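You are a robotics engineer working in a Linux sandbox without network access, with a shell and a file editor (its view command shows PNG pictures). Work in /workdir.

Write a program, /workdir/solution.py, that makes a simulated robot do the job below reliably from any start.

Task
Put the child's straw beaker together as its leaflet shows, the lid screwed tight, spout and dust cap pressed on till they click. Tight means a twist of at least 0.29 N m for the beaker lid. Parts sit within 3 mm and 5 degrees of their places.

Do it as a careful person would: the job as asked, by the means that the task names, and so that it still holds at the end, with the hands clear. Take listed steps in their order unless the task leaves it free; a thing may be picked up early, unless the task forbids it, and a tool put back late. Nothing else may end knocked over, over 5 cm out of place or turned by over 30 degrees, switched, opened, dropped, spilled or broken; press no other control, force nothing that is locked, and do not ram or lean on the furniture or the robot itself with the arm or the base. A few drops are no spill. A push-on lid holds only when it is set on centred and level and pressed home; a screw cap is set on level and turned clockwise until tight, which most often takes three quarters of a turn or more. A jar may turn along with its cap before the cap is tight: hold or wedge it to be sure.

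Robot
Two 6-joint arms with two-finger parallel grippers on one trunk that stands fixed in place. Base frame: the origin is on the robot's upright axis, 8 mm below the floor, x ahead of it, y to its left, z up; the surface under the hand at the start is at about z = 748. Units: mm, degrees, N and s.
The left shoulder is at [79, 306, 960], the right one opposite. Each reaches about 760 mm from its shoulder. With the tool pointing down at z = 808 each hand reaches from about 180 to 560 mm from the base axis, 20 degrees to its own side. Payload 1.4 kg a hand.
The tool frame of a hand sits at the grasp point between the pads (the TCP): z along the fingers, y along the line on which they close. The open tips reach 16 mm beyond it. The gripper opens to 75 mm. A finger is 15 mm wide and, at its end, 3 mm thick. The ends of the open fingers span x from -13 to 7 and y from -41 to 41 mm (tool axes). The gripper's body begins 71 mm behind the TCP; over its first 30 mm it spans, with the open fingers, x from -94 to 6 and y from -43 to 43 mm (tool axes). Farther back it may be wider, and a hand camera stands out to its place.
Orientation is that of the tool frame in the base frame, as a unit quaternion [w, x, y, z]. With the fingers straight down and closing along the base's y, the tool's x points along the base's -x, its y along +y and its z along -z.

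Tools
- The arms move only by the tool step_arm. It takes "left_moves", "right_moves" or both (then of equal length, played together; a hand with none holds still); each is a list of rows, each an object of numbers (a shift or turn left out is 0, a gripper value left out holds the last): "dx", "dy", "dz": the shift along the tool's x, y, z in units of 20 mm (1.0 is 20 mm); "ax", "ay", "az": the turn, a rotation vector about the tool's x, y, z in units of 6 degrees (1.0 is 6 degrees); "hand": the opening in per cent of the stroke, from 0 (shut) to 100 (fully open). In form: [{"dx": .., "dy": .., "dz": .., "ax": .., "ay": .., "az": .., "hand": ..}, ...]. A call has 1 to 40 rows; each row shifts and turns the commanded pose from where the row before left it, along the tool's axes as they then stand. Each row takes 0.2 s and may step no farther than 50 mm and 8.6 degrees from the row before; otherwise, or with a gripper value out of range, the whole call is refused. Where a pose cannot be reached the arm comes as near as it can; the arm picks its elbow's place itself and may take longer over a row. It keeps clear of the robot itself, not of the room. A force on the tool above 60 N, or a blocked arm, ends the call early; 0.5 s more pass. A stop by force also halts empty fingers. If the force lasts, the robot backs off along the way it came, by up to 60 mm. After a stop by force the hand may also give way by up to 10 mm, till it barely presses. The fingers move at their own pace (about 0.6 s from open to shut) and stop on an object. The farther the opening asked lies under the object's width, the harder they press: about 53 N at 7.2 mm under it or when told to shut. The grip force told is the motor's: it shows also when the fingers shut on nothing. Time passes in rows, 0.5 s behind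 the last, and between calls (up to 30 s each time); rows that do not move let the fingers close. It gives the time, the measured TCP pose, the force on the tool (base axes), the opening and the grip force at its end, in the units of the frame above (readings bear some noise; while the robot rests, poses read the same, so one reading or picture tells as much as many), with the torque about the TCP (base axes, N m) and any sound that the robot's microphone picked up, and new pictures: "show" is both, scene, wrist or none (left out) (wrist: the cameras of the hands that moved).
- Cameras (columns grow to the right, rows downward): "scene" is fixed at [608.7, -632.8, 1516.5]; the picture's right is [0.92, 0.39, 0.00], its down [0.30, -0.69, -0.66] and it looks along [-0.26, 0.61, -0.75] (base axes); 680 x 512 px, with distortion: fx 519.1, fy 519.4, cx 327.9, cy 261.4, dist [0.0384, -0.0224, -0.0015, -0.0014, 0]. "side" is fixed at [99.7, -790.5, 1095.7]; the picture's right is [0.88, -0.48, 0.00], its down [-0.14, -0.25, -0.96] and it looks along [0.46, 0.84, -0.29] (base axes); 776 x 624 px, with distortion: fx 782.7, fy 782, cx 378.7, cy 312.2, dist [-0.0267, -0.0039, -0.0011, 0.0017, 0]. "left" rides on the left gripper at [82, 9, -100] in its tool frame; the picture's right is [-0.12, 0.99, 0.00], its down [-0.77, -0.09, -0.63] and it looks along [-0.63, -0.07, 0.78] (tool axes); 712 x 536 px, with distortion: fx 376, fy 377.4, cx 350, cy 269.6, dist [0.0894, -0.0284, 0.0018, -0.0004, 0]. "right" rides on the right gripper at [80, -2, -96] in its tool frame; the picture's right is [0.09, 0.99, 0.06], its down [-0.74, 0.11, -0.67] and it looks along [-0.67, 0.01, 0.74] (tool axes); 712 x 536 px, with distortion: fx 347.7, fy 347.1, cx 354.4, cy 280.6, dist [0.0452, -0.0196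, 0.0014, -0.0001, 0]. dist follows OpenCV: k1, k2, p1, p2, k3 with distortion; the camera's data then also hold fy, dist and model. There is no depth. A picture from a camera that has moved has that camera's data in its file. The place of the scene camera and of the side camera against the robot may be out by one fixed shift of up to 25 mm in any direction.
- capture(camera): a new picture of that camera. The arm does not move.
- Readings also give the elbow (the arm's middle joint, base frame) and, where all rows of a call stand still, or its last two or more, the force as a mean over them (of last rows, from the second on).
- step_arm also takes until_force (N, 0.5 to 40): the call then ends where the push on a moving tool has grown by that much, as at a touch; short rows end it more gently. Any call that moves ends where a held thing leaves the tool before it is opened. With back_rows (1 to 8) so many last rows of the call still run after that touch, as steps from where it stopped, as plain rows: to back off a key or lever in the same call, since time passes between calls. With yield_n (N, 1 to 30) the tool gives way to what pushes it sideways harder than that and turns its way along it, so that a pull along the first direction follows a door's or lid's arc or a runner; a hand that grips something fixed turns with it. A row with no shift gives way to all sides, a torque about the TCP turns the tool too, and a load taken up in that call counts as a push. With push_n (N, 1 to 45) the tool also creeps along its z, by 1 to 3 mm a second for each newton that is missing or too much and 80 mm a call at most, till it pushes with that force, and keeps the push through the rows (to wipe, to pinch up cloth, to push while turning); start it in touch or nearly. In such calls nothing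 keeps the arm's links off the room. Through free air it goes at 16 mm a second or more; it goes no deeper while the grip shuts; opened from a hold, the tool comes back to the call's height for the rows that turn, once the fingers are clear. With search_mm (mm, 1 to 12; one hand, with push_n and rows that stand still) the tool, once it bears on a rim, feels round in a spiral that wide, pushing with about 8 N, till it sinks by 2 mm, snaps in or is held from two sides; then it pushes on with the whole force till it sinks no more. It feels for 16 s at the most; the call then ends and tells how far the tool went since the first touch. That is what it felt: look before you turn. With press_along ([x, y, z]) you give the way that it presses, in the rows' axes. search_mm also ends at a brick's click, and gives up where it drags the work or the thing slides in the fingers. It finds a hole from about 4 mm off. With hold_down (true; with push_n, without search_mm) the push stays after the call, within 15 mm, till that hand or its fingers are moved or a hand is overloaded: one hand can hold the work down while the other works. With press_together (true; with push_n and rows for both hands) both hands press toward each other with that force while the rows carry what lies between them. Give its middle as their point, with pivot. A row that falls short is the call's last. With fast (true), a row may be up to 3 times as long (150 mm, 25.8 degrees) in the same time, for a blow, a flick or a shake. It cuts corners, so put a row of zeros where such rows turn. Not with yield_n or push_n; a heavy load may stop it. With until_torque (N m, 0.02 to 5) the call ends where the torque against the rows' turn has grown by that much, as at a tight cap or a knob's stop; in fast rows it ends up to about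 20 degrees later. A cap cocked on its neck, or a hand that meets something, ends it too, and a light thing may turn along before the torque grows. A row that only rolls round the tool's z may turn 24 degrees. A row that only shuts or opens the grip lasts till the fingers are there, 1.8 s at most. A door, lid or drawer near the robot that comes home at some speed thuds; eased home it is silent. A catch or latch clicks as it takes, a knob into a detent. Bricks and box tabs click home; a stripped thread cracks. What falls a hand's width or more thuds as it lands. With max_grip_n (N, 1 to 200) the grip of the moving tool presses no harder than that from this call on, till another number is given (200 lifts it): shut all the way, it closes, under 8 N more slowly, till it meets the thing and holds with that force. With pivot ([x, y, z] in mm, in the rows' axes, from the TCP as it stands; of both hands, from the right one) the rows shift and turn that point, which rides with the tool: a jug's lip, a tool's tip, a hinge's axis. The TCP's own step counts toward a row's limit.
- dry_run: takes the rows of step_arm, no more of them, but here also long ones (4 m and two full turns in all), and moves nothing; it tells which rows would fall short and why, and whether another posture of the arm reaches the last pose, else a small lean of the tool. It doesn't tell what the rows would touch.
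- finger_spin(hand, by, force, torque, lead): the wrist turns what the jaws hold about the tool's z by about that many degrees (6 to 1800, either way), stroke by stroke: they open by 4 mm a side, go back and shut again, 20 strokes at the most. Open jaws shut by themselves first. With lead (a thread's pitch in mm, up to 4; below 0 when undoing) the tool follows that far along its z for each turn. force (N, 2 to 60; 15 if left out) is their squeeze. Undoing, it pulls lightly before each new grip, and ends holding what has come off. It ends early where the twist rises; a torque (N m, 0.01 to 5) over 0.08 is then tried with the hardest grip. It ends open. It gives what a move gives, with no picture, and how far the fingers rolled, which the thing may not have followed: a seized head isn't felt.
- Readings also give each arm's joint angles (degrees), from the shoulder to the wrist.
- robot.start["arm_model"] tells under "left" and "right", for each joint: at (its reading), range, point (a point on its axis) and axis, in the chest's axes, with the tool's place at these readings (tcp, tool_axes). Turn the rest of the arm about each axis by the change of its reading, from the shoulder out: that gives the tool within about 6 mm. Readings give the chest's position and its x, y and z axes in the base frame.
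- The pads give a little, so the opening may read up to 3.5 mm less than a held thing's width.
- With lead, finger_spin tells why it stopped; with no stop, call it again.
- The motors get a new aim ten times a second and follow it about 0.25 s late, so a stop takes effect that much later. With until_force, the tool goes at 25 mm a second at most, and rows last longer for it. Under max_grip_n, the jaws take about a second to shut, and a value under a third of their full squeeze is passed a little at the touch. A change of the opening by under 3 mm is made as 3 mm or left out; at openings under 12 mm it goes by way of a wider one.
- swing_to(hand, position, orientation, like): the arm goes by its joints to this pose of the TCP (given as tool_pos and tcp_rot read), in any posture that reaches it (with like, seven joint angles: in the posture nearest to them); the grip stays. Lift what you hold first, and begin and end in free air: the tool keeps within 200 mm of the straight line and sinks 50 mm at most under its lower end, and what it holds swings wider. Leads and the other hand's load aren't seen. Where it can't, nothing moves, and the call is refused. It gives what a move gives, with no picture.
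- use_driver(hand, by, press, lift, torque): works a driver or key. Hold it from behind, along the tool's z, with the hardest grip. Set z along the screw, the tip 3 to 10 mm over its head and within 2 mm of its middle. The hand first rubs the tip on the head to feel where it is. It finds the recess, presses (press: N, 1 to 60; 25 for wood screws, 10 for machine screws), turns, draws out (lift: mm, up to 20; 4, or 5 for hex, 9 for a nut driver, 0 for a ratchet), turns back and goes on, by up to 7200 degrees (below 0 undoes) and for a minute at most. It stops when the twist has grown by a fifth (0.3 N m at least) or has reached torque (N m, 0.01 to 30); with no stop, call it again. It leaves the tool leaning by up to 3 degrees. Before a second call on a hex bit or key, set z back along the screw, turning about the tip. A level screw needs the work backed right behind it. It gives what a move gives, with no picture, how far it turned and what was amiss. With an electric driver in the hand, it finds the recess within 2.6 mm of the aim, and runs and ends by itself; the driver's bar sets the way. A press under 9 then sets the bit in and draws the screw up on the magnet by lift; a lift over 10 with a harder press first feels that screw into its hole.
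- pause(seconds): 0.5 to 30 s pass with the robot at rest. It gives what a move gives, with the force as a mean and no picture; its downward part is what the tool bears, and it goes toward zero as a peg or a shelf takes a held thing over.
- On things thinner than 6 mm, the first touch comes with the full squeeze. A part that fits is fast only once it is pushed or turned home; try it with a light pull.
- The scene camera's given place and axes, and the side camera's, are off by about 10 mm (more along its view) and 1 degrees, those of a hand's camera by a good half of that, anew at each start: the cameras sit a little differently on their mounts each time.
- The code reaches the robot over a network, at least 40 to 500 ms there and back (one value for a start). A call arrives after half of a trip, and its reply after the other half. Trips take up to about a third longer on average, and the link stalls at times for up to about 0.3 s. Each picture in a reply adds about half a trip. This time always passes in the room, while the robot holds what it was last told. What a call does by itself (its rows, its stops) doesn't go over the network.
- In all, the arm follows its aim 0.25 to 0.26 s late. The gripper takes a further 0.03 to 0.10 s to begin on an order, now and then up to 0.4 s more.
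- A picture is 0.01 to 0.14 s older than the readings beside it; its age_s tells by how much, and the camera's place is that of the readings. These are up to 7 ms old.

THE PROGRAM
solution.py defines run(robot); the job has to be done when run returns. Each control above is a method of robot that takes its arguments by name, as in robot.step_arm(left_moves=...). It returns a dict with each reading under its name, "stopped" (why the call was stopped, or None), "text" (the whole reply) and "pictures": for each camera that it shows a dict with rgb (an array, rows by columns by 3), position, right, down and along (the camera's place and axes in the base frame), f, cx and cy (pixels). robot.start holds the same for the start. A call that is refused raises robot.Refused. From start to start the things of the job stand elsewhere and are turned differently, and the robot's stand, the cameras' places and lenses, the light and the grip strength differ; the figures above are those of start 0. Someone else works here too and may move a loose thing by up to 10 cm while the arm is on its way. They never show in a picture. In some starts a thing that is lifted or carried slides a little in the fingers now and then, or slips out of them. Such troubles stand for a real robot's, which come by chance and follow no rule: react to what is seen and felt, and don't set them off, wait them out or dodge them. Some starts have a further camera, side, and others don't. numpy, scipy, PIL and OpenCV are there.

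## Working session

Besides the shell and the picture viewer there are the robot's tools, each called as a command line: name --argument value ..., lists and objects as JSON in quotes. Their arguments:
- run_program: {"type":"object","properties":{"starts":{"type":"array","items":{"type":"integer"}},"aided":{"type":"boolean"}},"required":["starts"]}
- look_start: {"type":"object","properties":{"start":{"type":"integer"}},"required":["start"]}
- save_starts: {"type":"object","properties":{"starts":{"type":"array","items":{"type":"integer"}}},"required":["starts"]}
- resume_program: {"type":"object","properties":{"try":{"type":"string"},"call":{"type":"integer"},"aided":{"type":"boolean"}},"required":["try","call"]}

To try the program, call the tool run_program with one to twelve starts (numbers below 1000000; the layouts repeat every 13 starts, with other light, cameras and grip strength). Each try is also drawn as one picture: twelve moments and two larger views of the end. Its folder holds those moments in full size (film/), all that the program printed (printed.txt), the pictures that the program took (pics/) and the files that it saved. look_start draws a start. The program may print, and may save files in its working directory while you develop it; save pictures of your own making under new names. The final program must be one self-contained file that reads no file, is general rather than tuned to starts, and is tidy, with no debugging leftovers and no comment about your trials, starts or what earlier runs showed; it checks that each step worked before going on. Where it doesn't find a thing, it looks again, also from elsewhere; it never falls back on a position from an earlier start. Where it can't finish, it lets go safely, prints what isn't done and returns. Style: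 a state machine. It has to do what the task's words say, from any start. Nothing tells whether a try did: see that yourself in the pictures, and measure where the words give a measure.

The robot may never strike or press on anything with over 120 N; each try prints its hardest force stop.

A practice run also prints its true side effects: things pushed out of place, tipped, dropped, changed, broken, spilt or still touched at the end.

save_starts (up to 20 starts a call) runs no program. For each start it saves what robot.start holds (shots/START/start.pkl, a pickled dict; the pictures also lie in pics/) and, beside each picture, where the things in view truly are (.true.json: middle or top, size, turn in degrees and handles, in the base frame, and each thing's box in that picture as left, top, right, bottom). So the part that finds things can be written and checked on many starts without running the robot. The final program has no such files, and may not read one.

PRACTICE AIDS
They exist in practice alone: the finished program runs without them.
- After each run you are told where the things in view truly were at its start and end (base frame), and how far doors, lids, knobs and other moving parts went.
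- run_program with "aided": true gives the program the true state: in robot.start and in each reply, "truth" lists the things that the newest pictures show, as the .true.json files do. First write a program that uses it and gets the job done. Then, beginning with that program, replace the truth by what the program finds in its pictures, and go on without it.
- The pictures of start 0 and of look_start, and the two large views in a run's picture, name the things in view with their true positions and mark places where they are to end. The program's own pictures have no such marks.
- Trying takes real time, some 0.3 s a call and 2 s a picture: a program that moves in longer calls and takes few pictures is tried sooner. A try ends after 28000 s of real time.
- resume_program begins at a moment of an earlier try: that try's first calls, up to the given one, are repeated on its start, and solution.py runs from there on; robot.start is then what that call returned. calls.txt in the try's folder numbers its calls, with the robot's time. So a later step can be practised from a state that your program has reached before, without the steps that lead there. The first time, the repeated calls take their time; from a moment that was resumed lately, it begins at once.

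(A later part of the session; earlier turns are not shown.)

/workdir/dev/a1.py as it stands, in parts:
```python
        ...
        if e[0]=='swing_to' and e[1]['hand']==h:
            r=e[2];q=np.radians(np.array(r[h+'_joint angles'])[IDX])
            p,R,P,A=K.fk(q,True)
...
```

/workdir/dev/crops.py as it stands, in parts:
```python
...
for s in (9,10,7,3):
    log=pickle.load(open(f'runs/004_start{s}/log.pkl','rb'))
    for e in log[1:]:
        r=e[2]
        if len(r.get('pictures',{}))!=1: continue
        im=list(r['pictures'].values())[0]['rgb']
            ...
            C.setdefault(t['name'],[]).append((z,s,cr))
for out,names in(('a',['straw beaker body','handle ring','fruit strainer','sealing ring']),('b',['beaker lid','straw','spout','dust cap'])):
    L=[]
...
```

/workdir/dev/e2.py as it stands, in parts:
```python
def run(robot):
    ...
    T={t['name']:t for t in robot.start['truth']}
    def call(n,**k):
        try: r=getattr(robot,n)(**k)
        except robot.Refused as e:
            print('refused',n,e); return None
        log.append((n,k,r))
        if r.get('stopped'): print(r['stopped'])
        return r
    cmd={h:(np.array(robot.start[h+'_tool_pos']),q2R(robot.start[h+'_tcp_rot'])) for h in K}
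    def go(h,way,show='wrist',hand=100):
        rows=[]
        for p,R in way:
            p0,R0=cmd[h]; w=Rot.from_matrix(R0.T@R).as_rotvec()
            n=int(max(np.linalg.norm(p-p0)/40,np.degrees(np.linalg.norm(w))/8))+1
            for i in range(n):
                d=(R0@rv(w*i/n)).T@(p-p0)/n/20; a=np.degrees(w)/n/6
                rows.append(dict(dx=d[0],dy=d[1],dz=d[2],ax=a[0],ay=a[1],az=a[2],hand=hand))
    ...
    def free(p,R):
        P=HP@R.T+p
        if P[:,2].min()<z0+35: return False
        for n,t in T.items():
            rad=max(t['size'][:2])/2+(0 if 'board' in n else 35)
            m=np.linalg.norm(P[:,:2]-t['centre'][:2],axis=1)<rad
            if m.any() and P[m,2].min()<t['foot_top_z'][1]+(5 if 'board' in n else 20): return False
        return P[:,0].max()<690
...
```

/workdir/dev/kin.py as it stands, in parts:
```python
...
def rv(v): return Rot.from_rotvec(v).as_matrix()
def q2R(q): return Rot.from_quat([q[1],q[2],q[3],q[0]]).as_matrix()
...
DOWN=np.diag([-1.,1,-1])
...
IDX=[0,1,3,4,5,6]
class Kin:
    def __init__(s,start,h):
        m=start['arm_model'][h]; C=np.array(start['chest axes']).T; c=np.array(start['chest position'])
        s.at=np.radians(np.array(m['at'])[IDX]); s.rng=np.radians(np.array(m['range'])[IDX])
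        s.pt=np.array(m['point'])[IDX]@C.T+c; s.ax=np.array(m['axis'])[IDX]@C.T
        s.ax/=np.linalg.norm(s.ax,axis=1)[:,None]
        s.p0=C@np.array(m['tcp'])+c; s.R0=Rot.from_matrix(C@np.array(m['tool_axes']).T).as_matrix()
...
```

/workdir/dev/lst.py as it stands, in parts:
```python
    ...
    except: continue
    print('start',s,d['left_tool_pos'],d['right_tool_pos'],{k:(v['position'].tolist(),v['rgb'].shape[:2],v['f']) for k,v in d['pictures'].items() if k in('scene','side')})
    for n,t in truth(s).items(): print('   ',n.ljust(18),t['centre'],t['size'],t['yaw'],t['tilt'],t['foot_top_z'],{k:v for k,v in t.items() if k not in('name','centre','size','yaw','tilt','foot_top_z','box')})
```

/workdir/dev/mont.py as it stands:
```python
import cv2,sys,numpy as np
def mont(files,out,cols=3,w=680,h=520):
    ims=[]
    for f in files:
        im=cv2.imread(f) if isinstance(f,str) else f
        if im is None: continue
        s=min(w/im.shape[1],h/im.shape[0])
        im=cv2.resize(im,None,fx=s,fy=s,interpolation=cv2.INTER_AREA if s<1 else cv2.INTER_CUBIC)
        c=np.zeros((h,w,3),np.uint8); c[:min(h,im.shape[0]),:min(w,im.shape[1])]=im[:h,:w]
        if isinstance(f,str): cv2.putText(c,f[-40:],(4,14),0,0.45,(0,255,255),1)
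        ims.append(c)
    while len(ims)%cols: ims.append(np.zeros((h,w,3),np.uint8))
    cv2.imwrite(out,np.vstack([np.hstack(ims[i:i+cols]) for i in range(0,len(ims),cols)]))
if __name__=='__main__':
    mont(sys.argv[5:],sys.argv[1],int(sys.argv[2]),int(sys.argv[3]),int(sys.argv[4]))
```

View /workdir/v/a.jpg

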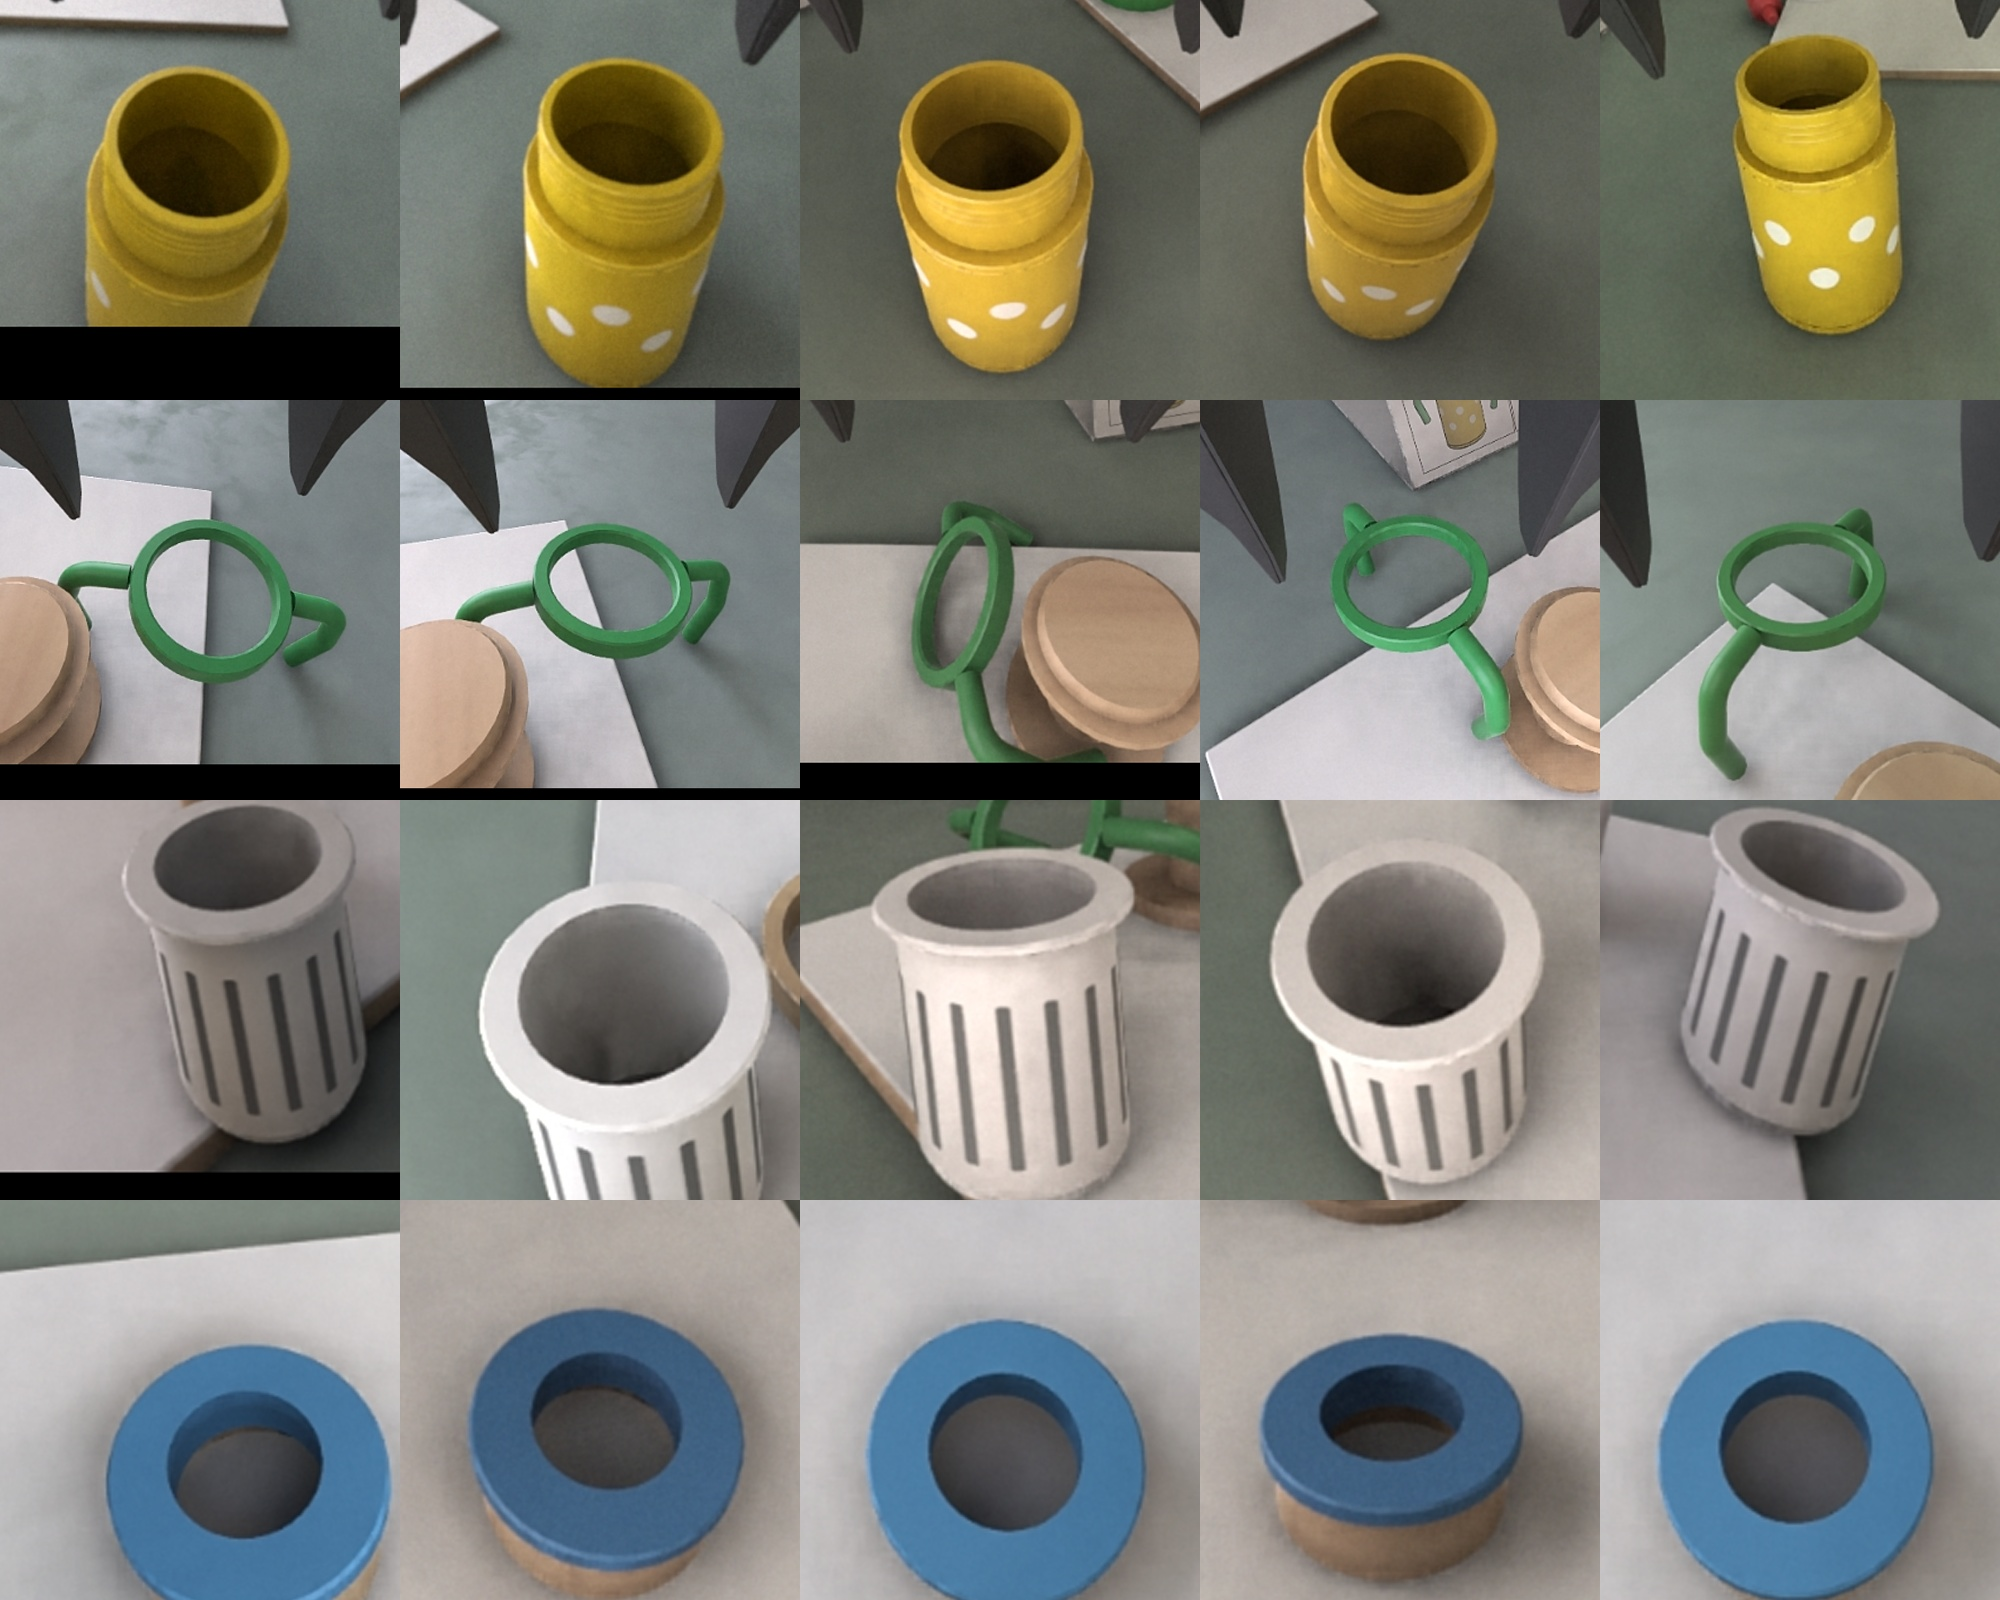

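View /workdir/v/b.jpg

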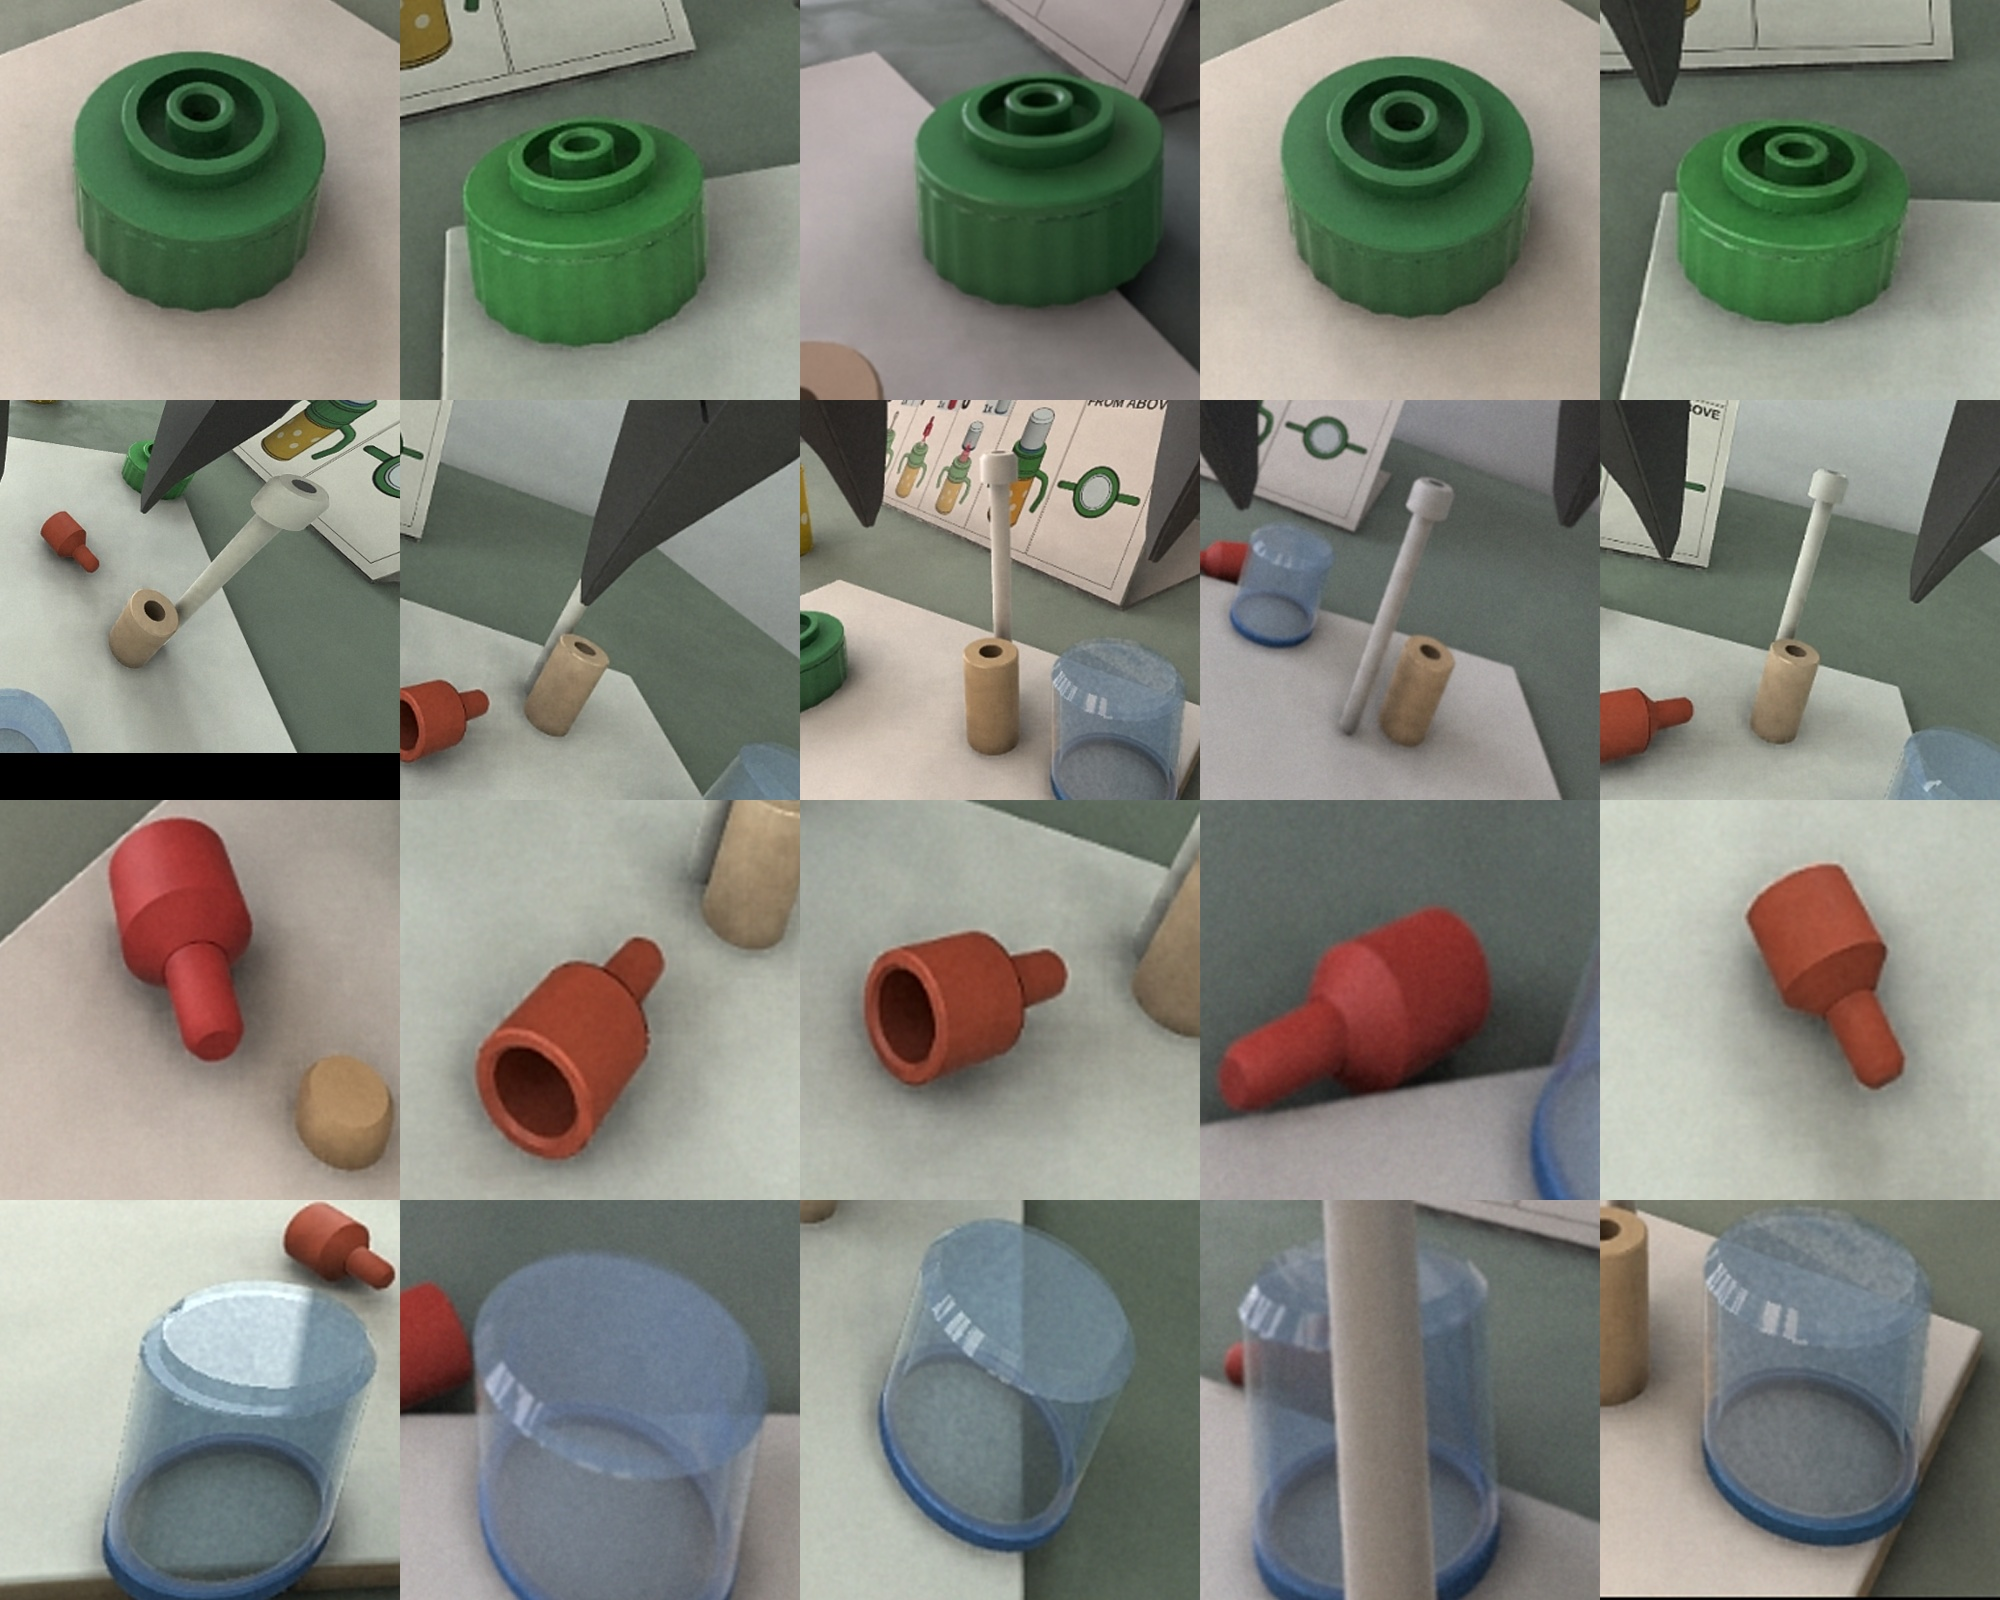

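```bash
cd /workdir; cat > dev/eng.py <<'E'
import numpy as np, cv2, pickle, time
from scipy.spatial.transform import Rotation as Rot
from kin import rv,q2R,DOWN,IDX,Kin
def unit(v): return v/(np.linalg.norm(v,axis=-1,keepdims=True)+1e-12)
def logR(R): return Rot.from_matrix(R).as_rotvec()
class Lathe:
    def __init__(s,prof,creases=(),at=(0,0),clear=False):
        s.p=np.array(prof,float); s.at=np.array([at[0],at[1],0.]); s.creases=creases; s.clear=clear
        vi=[];an=[]
        for i in range(1,len(s.p)-1):
            n=int(12+1.3*s.p[i,0]); vi+=[i]*n; an+=list((np.arange(n)+.37*i)*2*np.pi/n)
        s.vi=np.array(vi);an=np.array(an);s.rad=np.c_[np.cos(an),np.sin(an),0*an]
        si=[];fr=[];sg=[]
        for i in range(len(s.p)-1):
            n=int(abs(s.p[i+1,1]-s.p[i,1])/3.5)
            for g in(1,-1): si+=[i]*n;fr+=list((np.arange(n)+.5)/max(n,1));sg+=[g]*n
        s.si=np.array(si,int);s.fr=np.array(fr);s.sg=np.array(sg)
    def edges(s,eye):
        e=eye-s.at;d=np.diff(s.p,axis=0);nr=unit(np.c_[d[:,1],-d[:,0]]);Z=np.array([0,0,1.])
        P=s.rad*s.p[s.vi,:1]+Z*s.p[s.vi,1:];T=np.cross(Z,s.rad)
        n1=s.rad*nr[s.vi-1,:1]+Z*nr[s.vi-1,1:];n2=s.rad*nr[s.vi,:1]+Z*nr[s.vi,1:]
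        f1=((e-P)*n1).sum(1)>0;f2=((e-P)*n2).sum(1)>0
        cvx=(d[:-1,0]*d[1:,1]-d[:-1,1]*d[1:,0]>0)[s.vi-1]
        cr=np.isin(s.vi,s.creases)
        ok=(cvx&(f1!=f2))|(cr&((f1&f2)|s.clear))
        rz=s.p[s.si]+d[s.si]*s.fr[:,None];n=nr[s.si]
        c=(n[:,0]*rz[:,0]+n[:,1]*(rz[:,1]-e[2]))/(n[:,0]*np.hypot(e[0],e[1])+1e-9)
        a=np.arctan2(e[1],e[0])+s.sg*np.arccos(np.clip(c,-1,1));rad=np.c_[np.cos(a),np.sin(a),0*a]
        P2=rad*rz[:,:1]+Z*rz[:,1:];T2=unit(rad*d[s.si,:1]+Z*d[s.si,1:])
        return np.r_[P,P2]+s.at,np.r_[T,T2],np.r_[ok,(np.abs(c)<.98)&(n[:,0]>0)]
    def blocks(s,eye,P):
        if s.clear: return np.zeros(len(P),bool)
        o=P-s.at;v=unit(eye-P)
        r0,z0,r1,z1=s.p[:-1,0],s.p[:-1,1],s.p[1:,0],s.p[1:,1]
        dz=z1-z0;dz=np.where(np.abs(dz)<1e-3,1e-3,dz);k=(r1-r0)/dz
        ro=r0-.15*np.sign(dz)+k*(o[:,2:]-z0);rd=k*v[:,2:]
        A=(v[:,:2]**2).sum(1)[:,None]-rd*rd;B=(o[:,:2]*v[:,:2]).sum(1)[:,None]-ro*rd;C=(o[:,:2]**2).sum(1)[:,None]-ro*ro
        D=B*B-A*C;sq=np.sqrt(np.maximum(D,0));hit=np.zeros(len(P),bool)
        for g in(1,-1):
            t=(-B+g*sq)/(A+1e-12);f=(o[:,2:]+t*v[:,2:]-z0)/dz
            hit|=((D>0)&(t>1.)&(f>=0)&(f<=1)).any(1)
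        return hit
class Tube:
    def __init__(s,pts,r,sg):
        s.p=pts;s.r=r;s.sg=sg;si=[];fr=[]
        for i in range(len(pts)-1):
            n=int(np.linalg.norm(pts[i+1]-pts[i])/3)+1;si+=[i]*n;fr+=list((np.arange(n)+.5)/n)
        s.si=np.array(si);s.fr=np.array(fr)
    def c(s):
        p=np.c_[s.p[:,0]*s.sg,0*s.p[:,0],s.p[:,1]];d=np.diff(p,axis=0)
        return p[s.si]+d[s.si]*s.fr[:,None],unit(d[s.si])
    def edges(s,eye):
        c,t=s.c();n=unit(np.cross(t,eye-c))*s.r
        ok=np.abs((unit(eye-c)*t).sum(1))<.93
        return np.r_[c+n,c-n],np.r_[t,t],np.r_[ok,ok]
    def blocks(s,eye,P):
        c,_=s.c();v=unit(eye-P);w=c[None]-P[:,None];t=(w*v[:,None]).sum(2)
        return ((t>-1)&((w*w).sum(2)-t*t<(s.r-.4)**2)).any(1)
class Plate:
    def __init__(s,half,z): s.p=np.array([half,z],float)
    def edges(s,eye):
        f=np.linspace(-.97,.97,40);P=[];T=[]
        for k in range(4):
            R=rv([0,0,k*np.pi/2]);P.append(np.c_[f*s.p[0],0*f+s.p[0],0*f+s.p[1]]@R.T);T.append(np.tile(R[:,0],(40,1)))
        return np.vstack(P),np.vstack(T),np.ones(160,bool)
    def blocks(s,eye,P): return np.zeros(len(P),bool)
HP=np.array([[31,54],[47,53],[56.5,42],[56.5,14],[50,3]],float);HR=np.array([4.7])
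SH={
'straw beaker body':[Lathe([[0,0],[27.5,0],[29,1.5],[29,73],[28,74],[24.3,74],[24.3,97.5],[23.8,98],[21,98],[21,74],[0,73]],creases=(8,))],
'handle ring':[Lathe([[28,51],[31,51],[31,58],[30.3,58.7],[25.5,58.7],[25.5,51],[28,51]],creases=()),Tube(HP,HR,1),Tube(HP,HR,-1)],
'fruit strainer':[Lathe([[0,0],[17,0],[20,4],[20,49],[24.2,49],[24.2,51.3],[17,51.3],[17,4],[0,4]],creases=(6,))],
'sealing ring':[Lathe([[14,0],[16,0],[16,6],[24.2,6],[24.2,9.4],[23.6,10],[13,10],[13,0],[14,0]],creases=(6,))],
'straw':[Lathe([[0,0],[2.5,0],[4,3],[4,105],[7.5,105],[7.5,113],[5.5,115],[2.7,115],[2.7,100],[0,100]],creases=(7,))],
'beaker lid':[Lathe([[0,21],[25,21],[25,0],[29.6,0],[29.8,23],[28.5,24.5],[19,24.5],[19,30.5],[15.8,30.5],[15.8,24.5],[7.5,24.5],[7.5,31.4],[4.7,31.4],[4.7,22],[0,22]],creases=(8,12))],
'spout':[Lathe([[0,18],[9,18],[9,0],[11.85,0],[11.85,19],[5,26],[5,39.5],[3,42],[0,42]],creases=(2,))],
'dust cap':[Lathe([[21,0],[22.2,0],[22.2,3],[20,3],[20,0],[21,0]]),Lathe([[20,3],[22,3],[22,45],[18,49],[0,49]],creases=(2,),clear=True)],
'straw board':[Plate(130,8)],'drying board':[Plate(130,8)],
}
class Thing:
    def __init__(s,name,R,t): s.name=name;s.R=R;s.t=np.array(t,float);s.sh=SH[name]
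    def edges(s,eye,sc):
        e=s.R.T@(eye-s.t)/sc;E=[x.edges(e) for x in s.sh]
        return np.vstack([x[0] for x in E])@s.R.T*sc+s.t,np.vstack([x[1] for x in E])@s.R.T,np.concatenate([x[2] for x in E])
    def blocks(s,eye,P,sc):
        e=s.R.T@(eye-s.t)/sc;Q=(P-s.t)@s.R/sc
        return np.any([x.blocks(e,Q) for x in s.sh],0)
FING=np.array([[7,-1,18],[7,5,18],[-8,-1,18],[-8,5,18],[-20,-1,-10],[8,32,-62],[8,32,-80],[8,-1,-80],[-94,-1,-68],[-94,30,-68]],float)
class View:
    def __init__(s,pic,r=None,h=None):
        s.K=np.array([[pic['f'],0,pic['cx']],[0,pic['fy'],pic['cy']],[0,0,1]]);H,W=pic['rgb'].shape[:2]
        mx,my=cv2.initUndistortRectifyMap(s.K,np.array(pic['dist']),None,s.K,(W,H),cv2.CV_32FC1)
        s.rgb=cv2.remap(pic['rgb'],mx,my,cv2.INTER_CUBIC,borderMode=cv2.BORDER_REPLICATE)
        s.free=((mx>2)&(my>2)&(mx<W-3)&(my<H-3)).astype(np.uint8)
        s.R=Rot.from_matrix(np.c_[pic['right'],pic['down'],pic['along']]).as_matrix();s.t=np.array(pic['position'],float)
        s.R0=s.R.copy();s.t0=s.t.copy();s.h=h
        if h:
            s.tR=q2R(r[h+'_tcp_rot']);s.tp=np.array(r[h+'_tool_pos']);s.q=np.radians(np.array(r[h+'_joint angles'])[IDX]);s.w=r[h+'_width']
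            for g in(1,-1):
                uv,z=s.proj(((FING+[0,s.w/2,0])*[1,g,1])@s.tR.T+s.tp)
                cv2.fillConvexPoly(s.free,cv2.convexHull(uv.astype(np.int32)),0)
            uv,z=s.proj(np.array([[x,y,z] for x in(-94,8) for y in(-60,60) for z in(-68,-100)])@s.tR.T+s.tp)
            cv2.fillConvexPoly(s.free,cv2.convexHull(uv.astype(np.int32)),0)
            s.free=cv2.erode(s.free,np.ones((21,21),np.uint8))
    def proj(s,P):
        c=(P-s.t)@s.R;z=np.maximum(c[...,2],1)
        return c[...,:2]/z[...,None]*[s.K[0,0],s.K[1,1]]+s.K[:2,2],c[...,2]
    def seen(s,uv,z):
        H,W=s.free.shape;ok=(z>20)&(uv[:,0]>3)&(uv[:,1]>3)&(uv[:,0]<W-4)&(uv[:,1]<H-4)
        ok[ok]=s.free[uv[ok,1].astype(int),uv[ok,0].astype(int)]>0;return ok
    def normals(s,P,T):
        uv,z=s.proj(P);t=unit(s.proj(P+T*.1)[0]-uv);return uv,np.c_[-t[:,1],t[:,0]],z
    def probe(s,uv,n,sig):
        L=np.ceil(2.5*sig)+2;t=np.arange(-L,L+.01,.5);tg=np.c_[n[:,1],-n[:,0]]
        pr=0
        for k in(-1.2,0,1.2):
            m=((uv+k*tg)[:,None]+t[None,:,None]*n[:,None]).astype(np.float32)
            pr=pr+cv2.remap(s.rgb,m[...,0],m[...,1],cv2.INTER_LINEAR,borderMode=cv2.BORDER_REPLICATE).astype(np.float32)/3
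        pr=cv2.GaussianBlur(pr,(7,1),1.2)@MIX
        g=np.linalg.norm(pr[:,2:]-pr[:,:-2],axis=2);t=t[2:-2]
        a,b,c=g[:,:-2],g[:,1:-1],g[:,2:]
        rel=b/(pr[:,2:-2,0]+30)
        sc=np.where((b>=a)&(b>c)&(rel>.012),rel/(rel+.06),0)*np.exp(-.5*(t/(sig*1.3))**2)
        j=sc.argmax(1);i=np.arange(len(j));a,b,c=a[i,j],b[i,j],c[i,j]
        off=t[j]+.25*(a-c)/(a-2*b+c-1e-9);rel=rel[i,j]
        good=sc[i,j]>0
        return np.where(good,off,0),good*rel/(rel+.03)
MIX=np.array([[.33,.34,.33],[.8,-.8,0],[-.4,-.4,.8]],np.float32).T
def visible(v,th,things,sc):
    P,T,ok=th.edges(v.t,sc);uv,z=v.proj(P);ok=ok&v.seen(uv,z)
    for o in things:
        if not ok.any(): break
        if o is not th and 'board' not in o.name and 'board' not in th.name and np.linalg.norm(np.cross(unit(th.t-v.t),o.t-v.t))>170: continue
        ok[ok]=~o.blocks(v.t,P[ok],sc)
    return P,T,ok
def draw(v,things,sc,k=2):
    im=cv2.resize(v.rgb[...,::-1],None,fx=k,fy=k,interpolation=cv2.INTER_CUBIC)
    for th in things:
        P,T,ok=visible(v,th,things,sc)
        for u in (v.proj(P[ok])[0]+.5)*k-.5: cv2.circle(im,(int(u[0]*16),int(u[1]*16)),20,(255,0,255),-1,cv2.LINE_AA,4)
    return im
def coarse(v,things,sc,rad=50):
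    U=[];N=[]
    for th in things:
        P,T,ok=visible(v,th,things,sc);uv,n,z=v.normals(P[ok],T[ok]);U.append(uv);N.append(n)
    U=np.vstack(U);N=np.vstack(N)
    if len(U)<60: return 0
    f=cv2.GaussianBlur(cv2.resize(v.rgb,None,fx=.5,fy=.5,interpolation=cv2.INTER_AREA).astype(np.float32),(0,0),.8)@MIX
    gx=cv2.Sobel(f,-1,1,0)/8;gy=cv2.Sobel(f,-1,0,1)/8;den=(gx*gx+gy*gy).sum(2)+(.03*(f[...,0]+30))**2
    r=rad//2;pad=r+40
    M=[np.pad(cv2.GaussianBlur((((gx*np.cos(a)+gy*np.sin(a))**2).sum(2)/den)**3,(0,0),1),pad) for a in np.arange(12)*np.pi/12]
    best=(0,);c=U.mean(0)
    for ro in np.radians(np.arange(-6,6.1,1.5)):
      for zo in (.96,.98,1,1.02,1.04):
        A=zo*np.array([[np.cos(ro),-np.sin(ro)],[np.sin(ro),np.cos(ro)]]);u=np.round(((U-c)@A.T+c-.5)/2).astype(int)+pad
        b=np.round((np.arctan2(N[:,1],N[:,0])+ro)*12/np.pi).astype(int)%12
        S=sum(M[k][y-r:y+r+1,x-r:x+r+1] for (x,y),k in zip(u[::2],b[::2]))/len(u)*2
        if S.max()>best[0]:
            y,x=np.unravel_index(S.argmax(),S.shape);best=(S.max(),(U-c)@A.T+c+2*np.array([x-r,y-r]))
    Ki=np.linalg.inv(v.K);a=unit(np.c_[U,np.ones(len(U))]@Ki.T);b=unit(np.c_[best[1],np.ones(len(U))]@Ki.T)
    v.R=v.R@Rot.align_vectors(a,b)[0].as_matrix()
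    return best[0]
def rows(v,th,things,sc,sig):
    P,T,ok=visible(v,th,things,sc)
    if ok.sum()<3: return None
    P=P[ok];uv,n,z=v.normals(P,T[ok]);off,w=v.probe(uv,n,sig)
    f=np.array([v.K[0,0],v.K[1,1]])
    G=(np.c_[n*f,-(n*(uv-v.K[:2,2])).sum(1)]/z[:,None])@v.R.T
    w=w/(1+(off/(.6*sig))**2)**2/max(.5,sig*.5)**2
    return P,G,off,w,ok
def fitcam(v,things,sc,sigs=(6,5,4,3,2,1.5,1,1)):
    for sig in sigs:
        L=np.diag([1/15**2]*3+[1/.1**2]*3);H=L.copy();b=-L@np.r_[v.t-v.t0,logR(v.R@v.R0.T)];O=[];W=[]
        for th in things:
            r=rows(v,th,things,sc,sig)
            if r is None: continue
            P,G,off,w,ok=r;J=-np.c_[G,np.cross(P-v.t,G)];H+=J.T@(J*w[:,None]);b+=J.T@(w*off);O.append(off);W.append(w)
        if not O: return 0,0
        d=np.linalg.solve(H,b);v.t=v.t+d[:3];v.R=rv(d[3:])@v.R
    O=np.concatenate(O);W=np.concatenate(W);v.H=H-L;v.q_in=((np.abs(O)<1)&(W>0)).mean();v.n=len(O)
    return v.q_in,len(O)
HT={'straw beaker body':98,'handle ring':58.7,'fruit strainer':51.3,'sealing ring':10,'straw':115,'beaker lid':31.4,'spout':42,'dust cap':49}
def load(d):
    log=pickle.load(open(d+'/log.pkl','rb'));st=log[0][1];T={}
    for e in log:
        for t in e[-1].get('truth',[]): T.setdefault(t['name'],t)
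    sc=T['straw board']['size'][0]/260;things=[]
    for n,t in T.items():
        if 'leaf' in n: continue
        R=rv([0,0,np.radians(t['yaw'])]);c=np.array(t['centre'])
        if t['tilt']>1: continue
        things.append(Thing(n,R,c-[0,0,t['size'][2]/2]))
    V=[];r=st
    for e in log:
        if 'left_tool_pos' in e[-1]: r=e[-1]
        for k,p in e[-1].get('pictures',{}).items(): V.append(View(p,r,k if k in('left','right') else None))
    st={k:x for k,x in st.items() if k!='pictures'}
    return V,things,sc,T,st
E
cat > dev/a2.py <<'E'
import sys; sys.path.insert(0,'dev')
from eng import *
from mont import mont
for d in sys.argv[1:]:
    V,things,sc,T,st=load('runs/'+d);t=time.time()
    for v in V:
        v.q_in=0;v.n=0
        c=coarse(v,things,sc)
        if c>0: fitcam(v,things,sc)
    print(d,time.time()-t,' '.join('%.2f'%v.q_in for v in V))
    pickle.dump((V,[(t.name,t.R,t.t) for t in things],sc,T,st),open(f'dev/{d}.pk','wb'))
mont([draw(v,things,sc) for v in V[4:64:10]],'v/a.jpg',3,680,512)
E
export OMP_NUM_THREADS=1 OPENBLAS_NUM_THREADS=1; (python3 dev/a2.py 004_start9 003_start0 &  python3 dev/a2.py 004_start3 004_start7; wait)
```

```text
004_start9 18.255690097808838 0.84 0.92 0.88 0.84 0.97 0.93 0.77 0.84 0.87 0.68 0.85 0.76 0.92 0.78 0.81 0.75 0.82 0.79 0.79 0.72 0.68 0.77 0.70 0.77 0.81 0.85 0.75 0.83 0.77 0.72 0.86 0.71 0.82 0.87 0.84 0.72 0.44 0.76 0.79 0.47 0.73 0.39 0.49 0.70 0.43 0.78 0.67 0.40 0.80 0.79 0.29 0.67 0.60 0.38 0.57 0.87 0.87 0.75 0.66 0.64 0.83 0.84 0.33 0.80 0.64 0.84 0.62 0.84 0.82 0.90 0.87 0.81 0.81 0.81 0.81 0.81 0.81 0.81 0.81 0.81 0.81 0.81 0.81 0.81 0.86 0.87 0.89 0.88 0.88 0.88 0.88 0.89 0.89 0.89 0.88 0.88 0.88 0.88 0.88 0.88 0.88
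003_start0 8.157799482345581 0.92 0.50 0.98 0.59 0.47 0.98 0.55 0.89 0.66 0.88 0.58 0.91 0.45 0.97 0.88 0.00 0.86 0.80 0.91 0.91 0.96 0.00 0.60 0.91 0.90 0.89 0.00 0.80 0.69 0.00 0.91 0.00 0.93 0.87 0.50 0.00 0.72 0.41 0.81 0.50 0.48 0.45 0.91 0.84 0.49 0.63 0.89 0.54 0.45 0.78 0.56 0.76 0.71 0.65
004_start3 17.637327671051025 0.83 0.70 0.92 0.81 0.90 0.86 0.85 0.62 0.84 0.86 0.84 0.84 0.85 0.84 0.84 0.86 0.86 0.85 0.87 0.86 0.85 0.87 0.87 0.87 0.87 0.89 0.87 0.87 0.89 0.91 0.87 0.91 0.85 0.88 0.84 0.66 0.80 0.47 0.55 0.41 0.76 0.76 0.70 0.77 0.75 0.69 0.63 0.41 0.61 0.55 0.55 0.50 0.60 0.72 0.62 0.36 0.67 0.41 0.71 0.38 0.60 0.71 0.59 0.70 0.65 0.63 0.53 0.72 0.57 0.74 0.84 0.69 0.69 0.69 0.70 0.71 0.70 0.68 0.69 0.69 0.69 0.69 0.69 0.69 0.90 0.80 0.00 0.00 0.00 0.00 0.00 0.00 0.00 0.00 0.00 0.00 0.00 0.00 0.00 0.82 0.90
004_start7 17.896549940109253 0.88 0.94 0.81 0.83 0.39 0.41 0.65 0.69 0.58 0.67 0.60 0.64 0.97 0.88 0.64 0.73 0.77 0.45 0.64 0.63 0.58 0.59 0.86 0.51 0.79 0.89 0.88 0.54 0.67 0.89 0.79 0.83 0.77 0.59 0.88 0.62 0.81 0.66 0.85 0.62 0.72 0.67 0.56 0.68 0.73 0.79 0.62 0.79 0.81 0.82 0.50 0.76 0.75 0.41 0.60 0.76 0.77 0.85 0.79 0.76 0.82 0.84 0.89 0.89 0.77 0.86 0.84 0.88 0.82 0.89 0.88 0.87 0.87 0.87 0.87 0.88 0.88 0.87 0.87 0.88 0.88 0.88 0.88 0.88 0.91 0.91 0.80 0.79 0.79 0.81 0.81 0.80 0.80 0.79 0.80 0.81 0.80 0.79 0.80 0.89 0.90
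```

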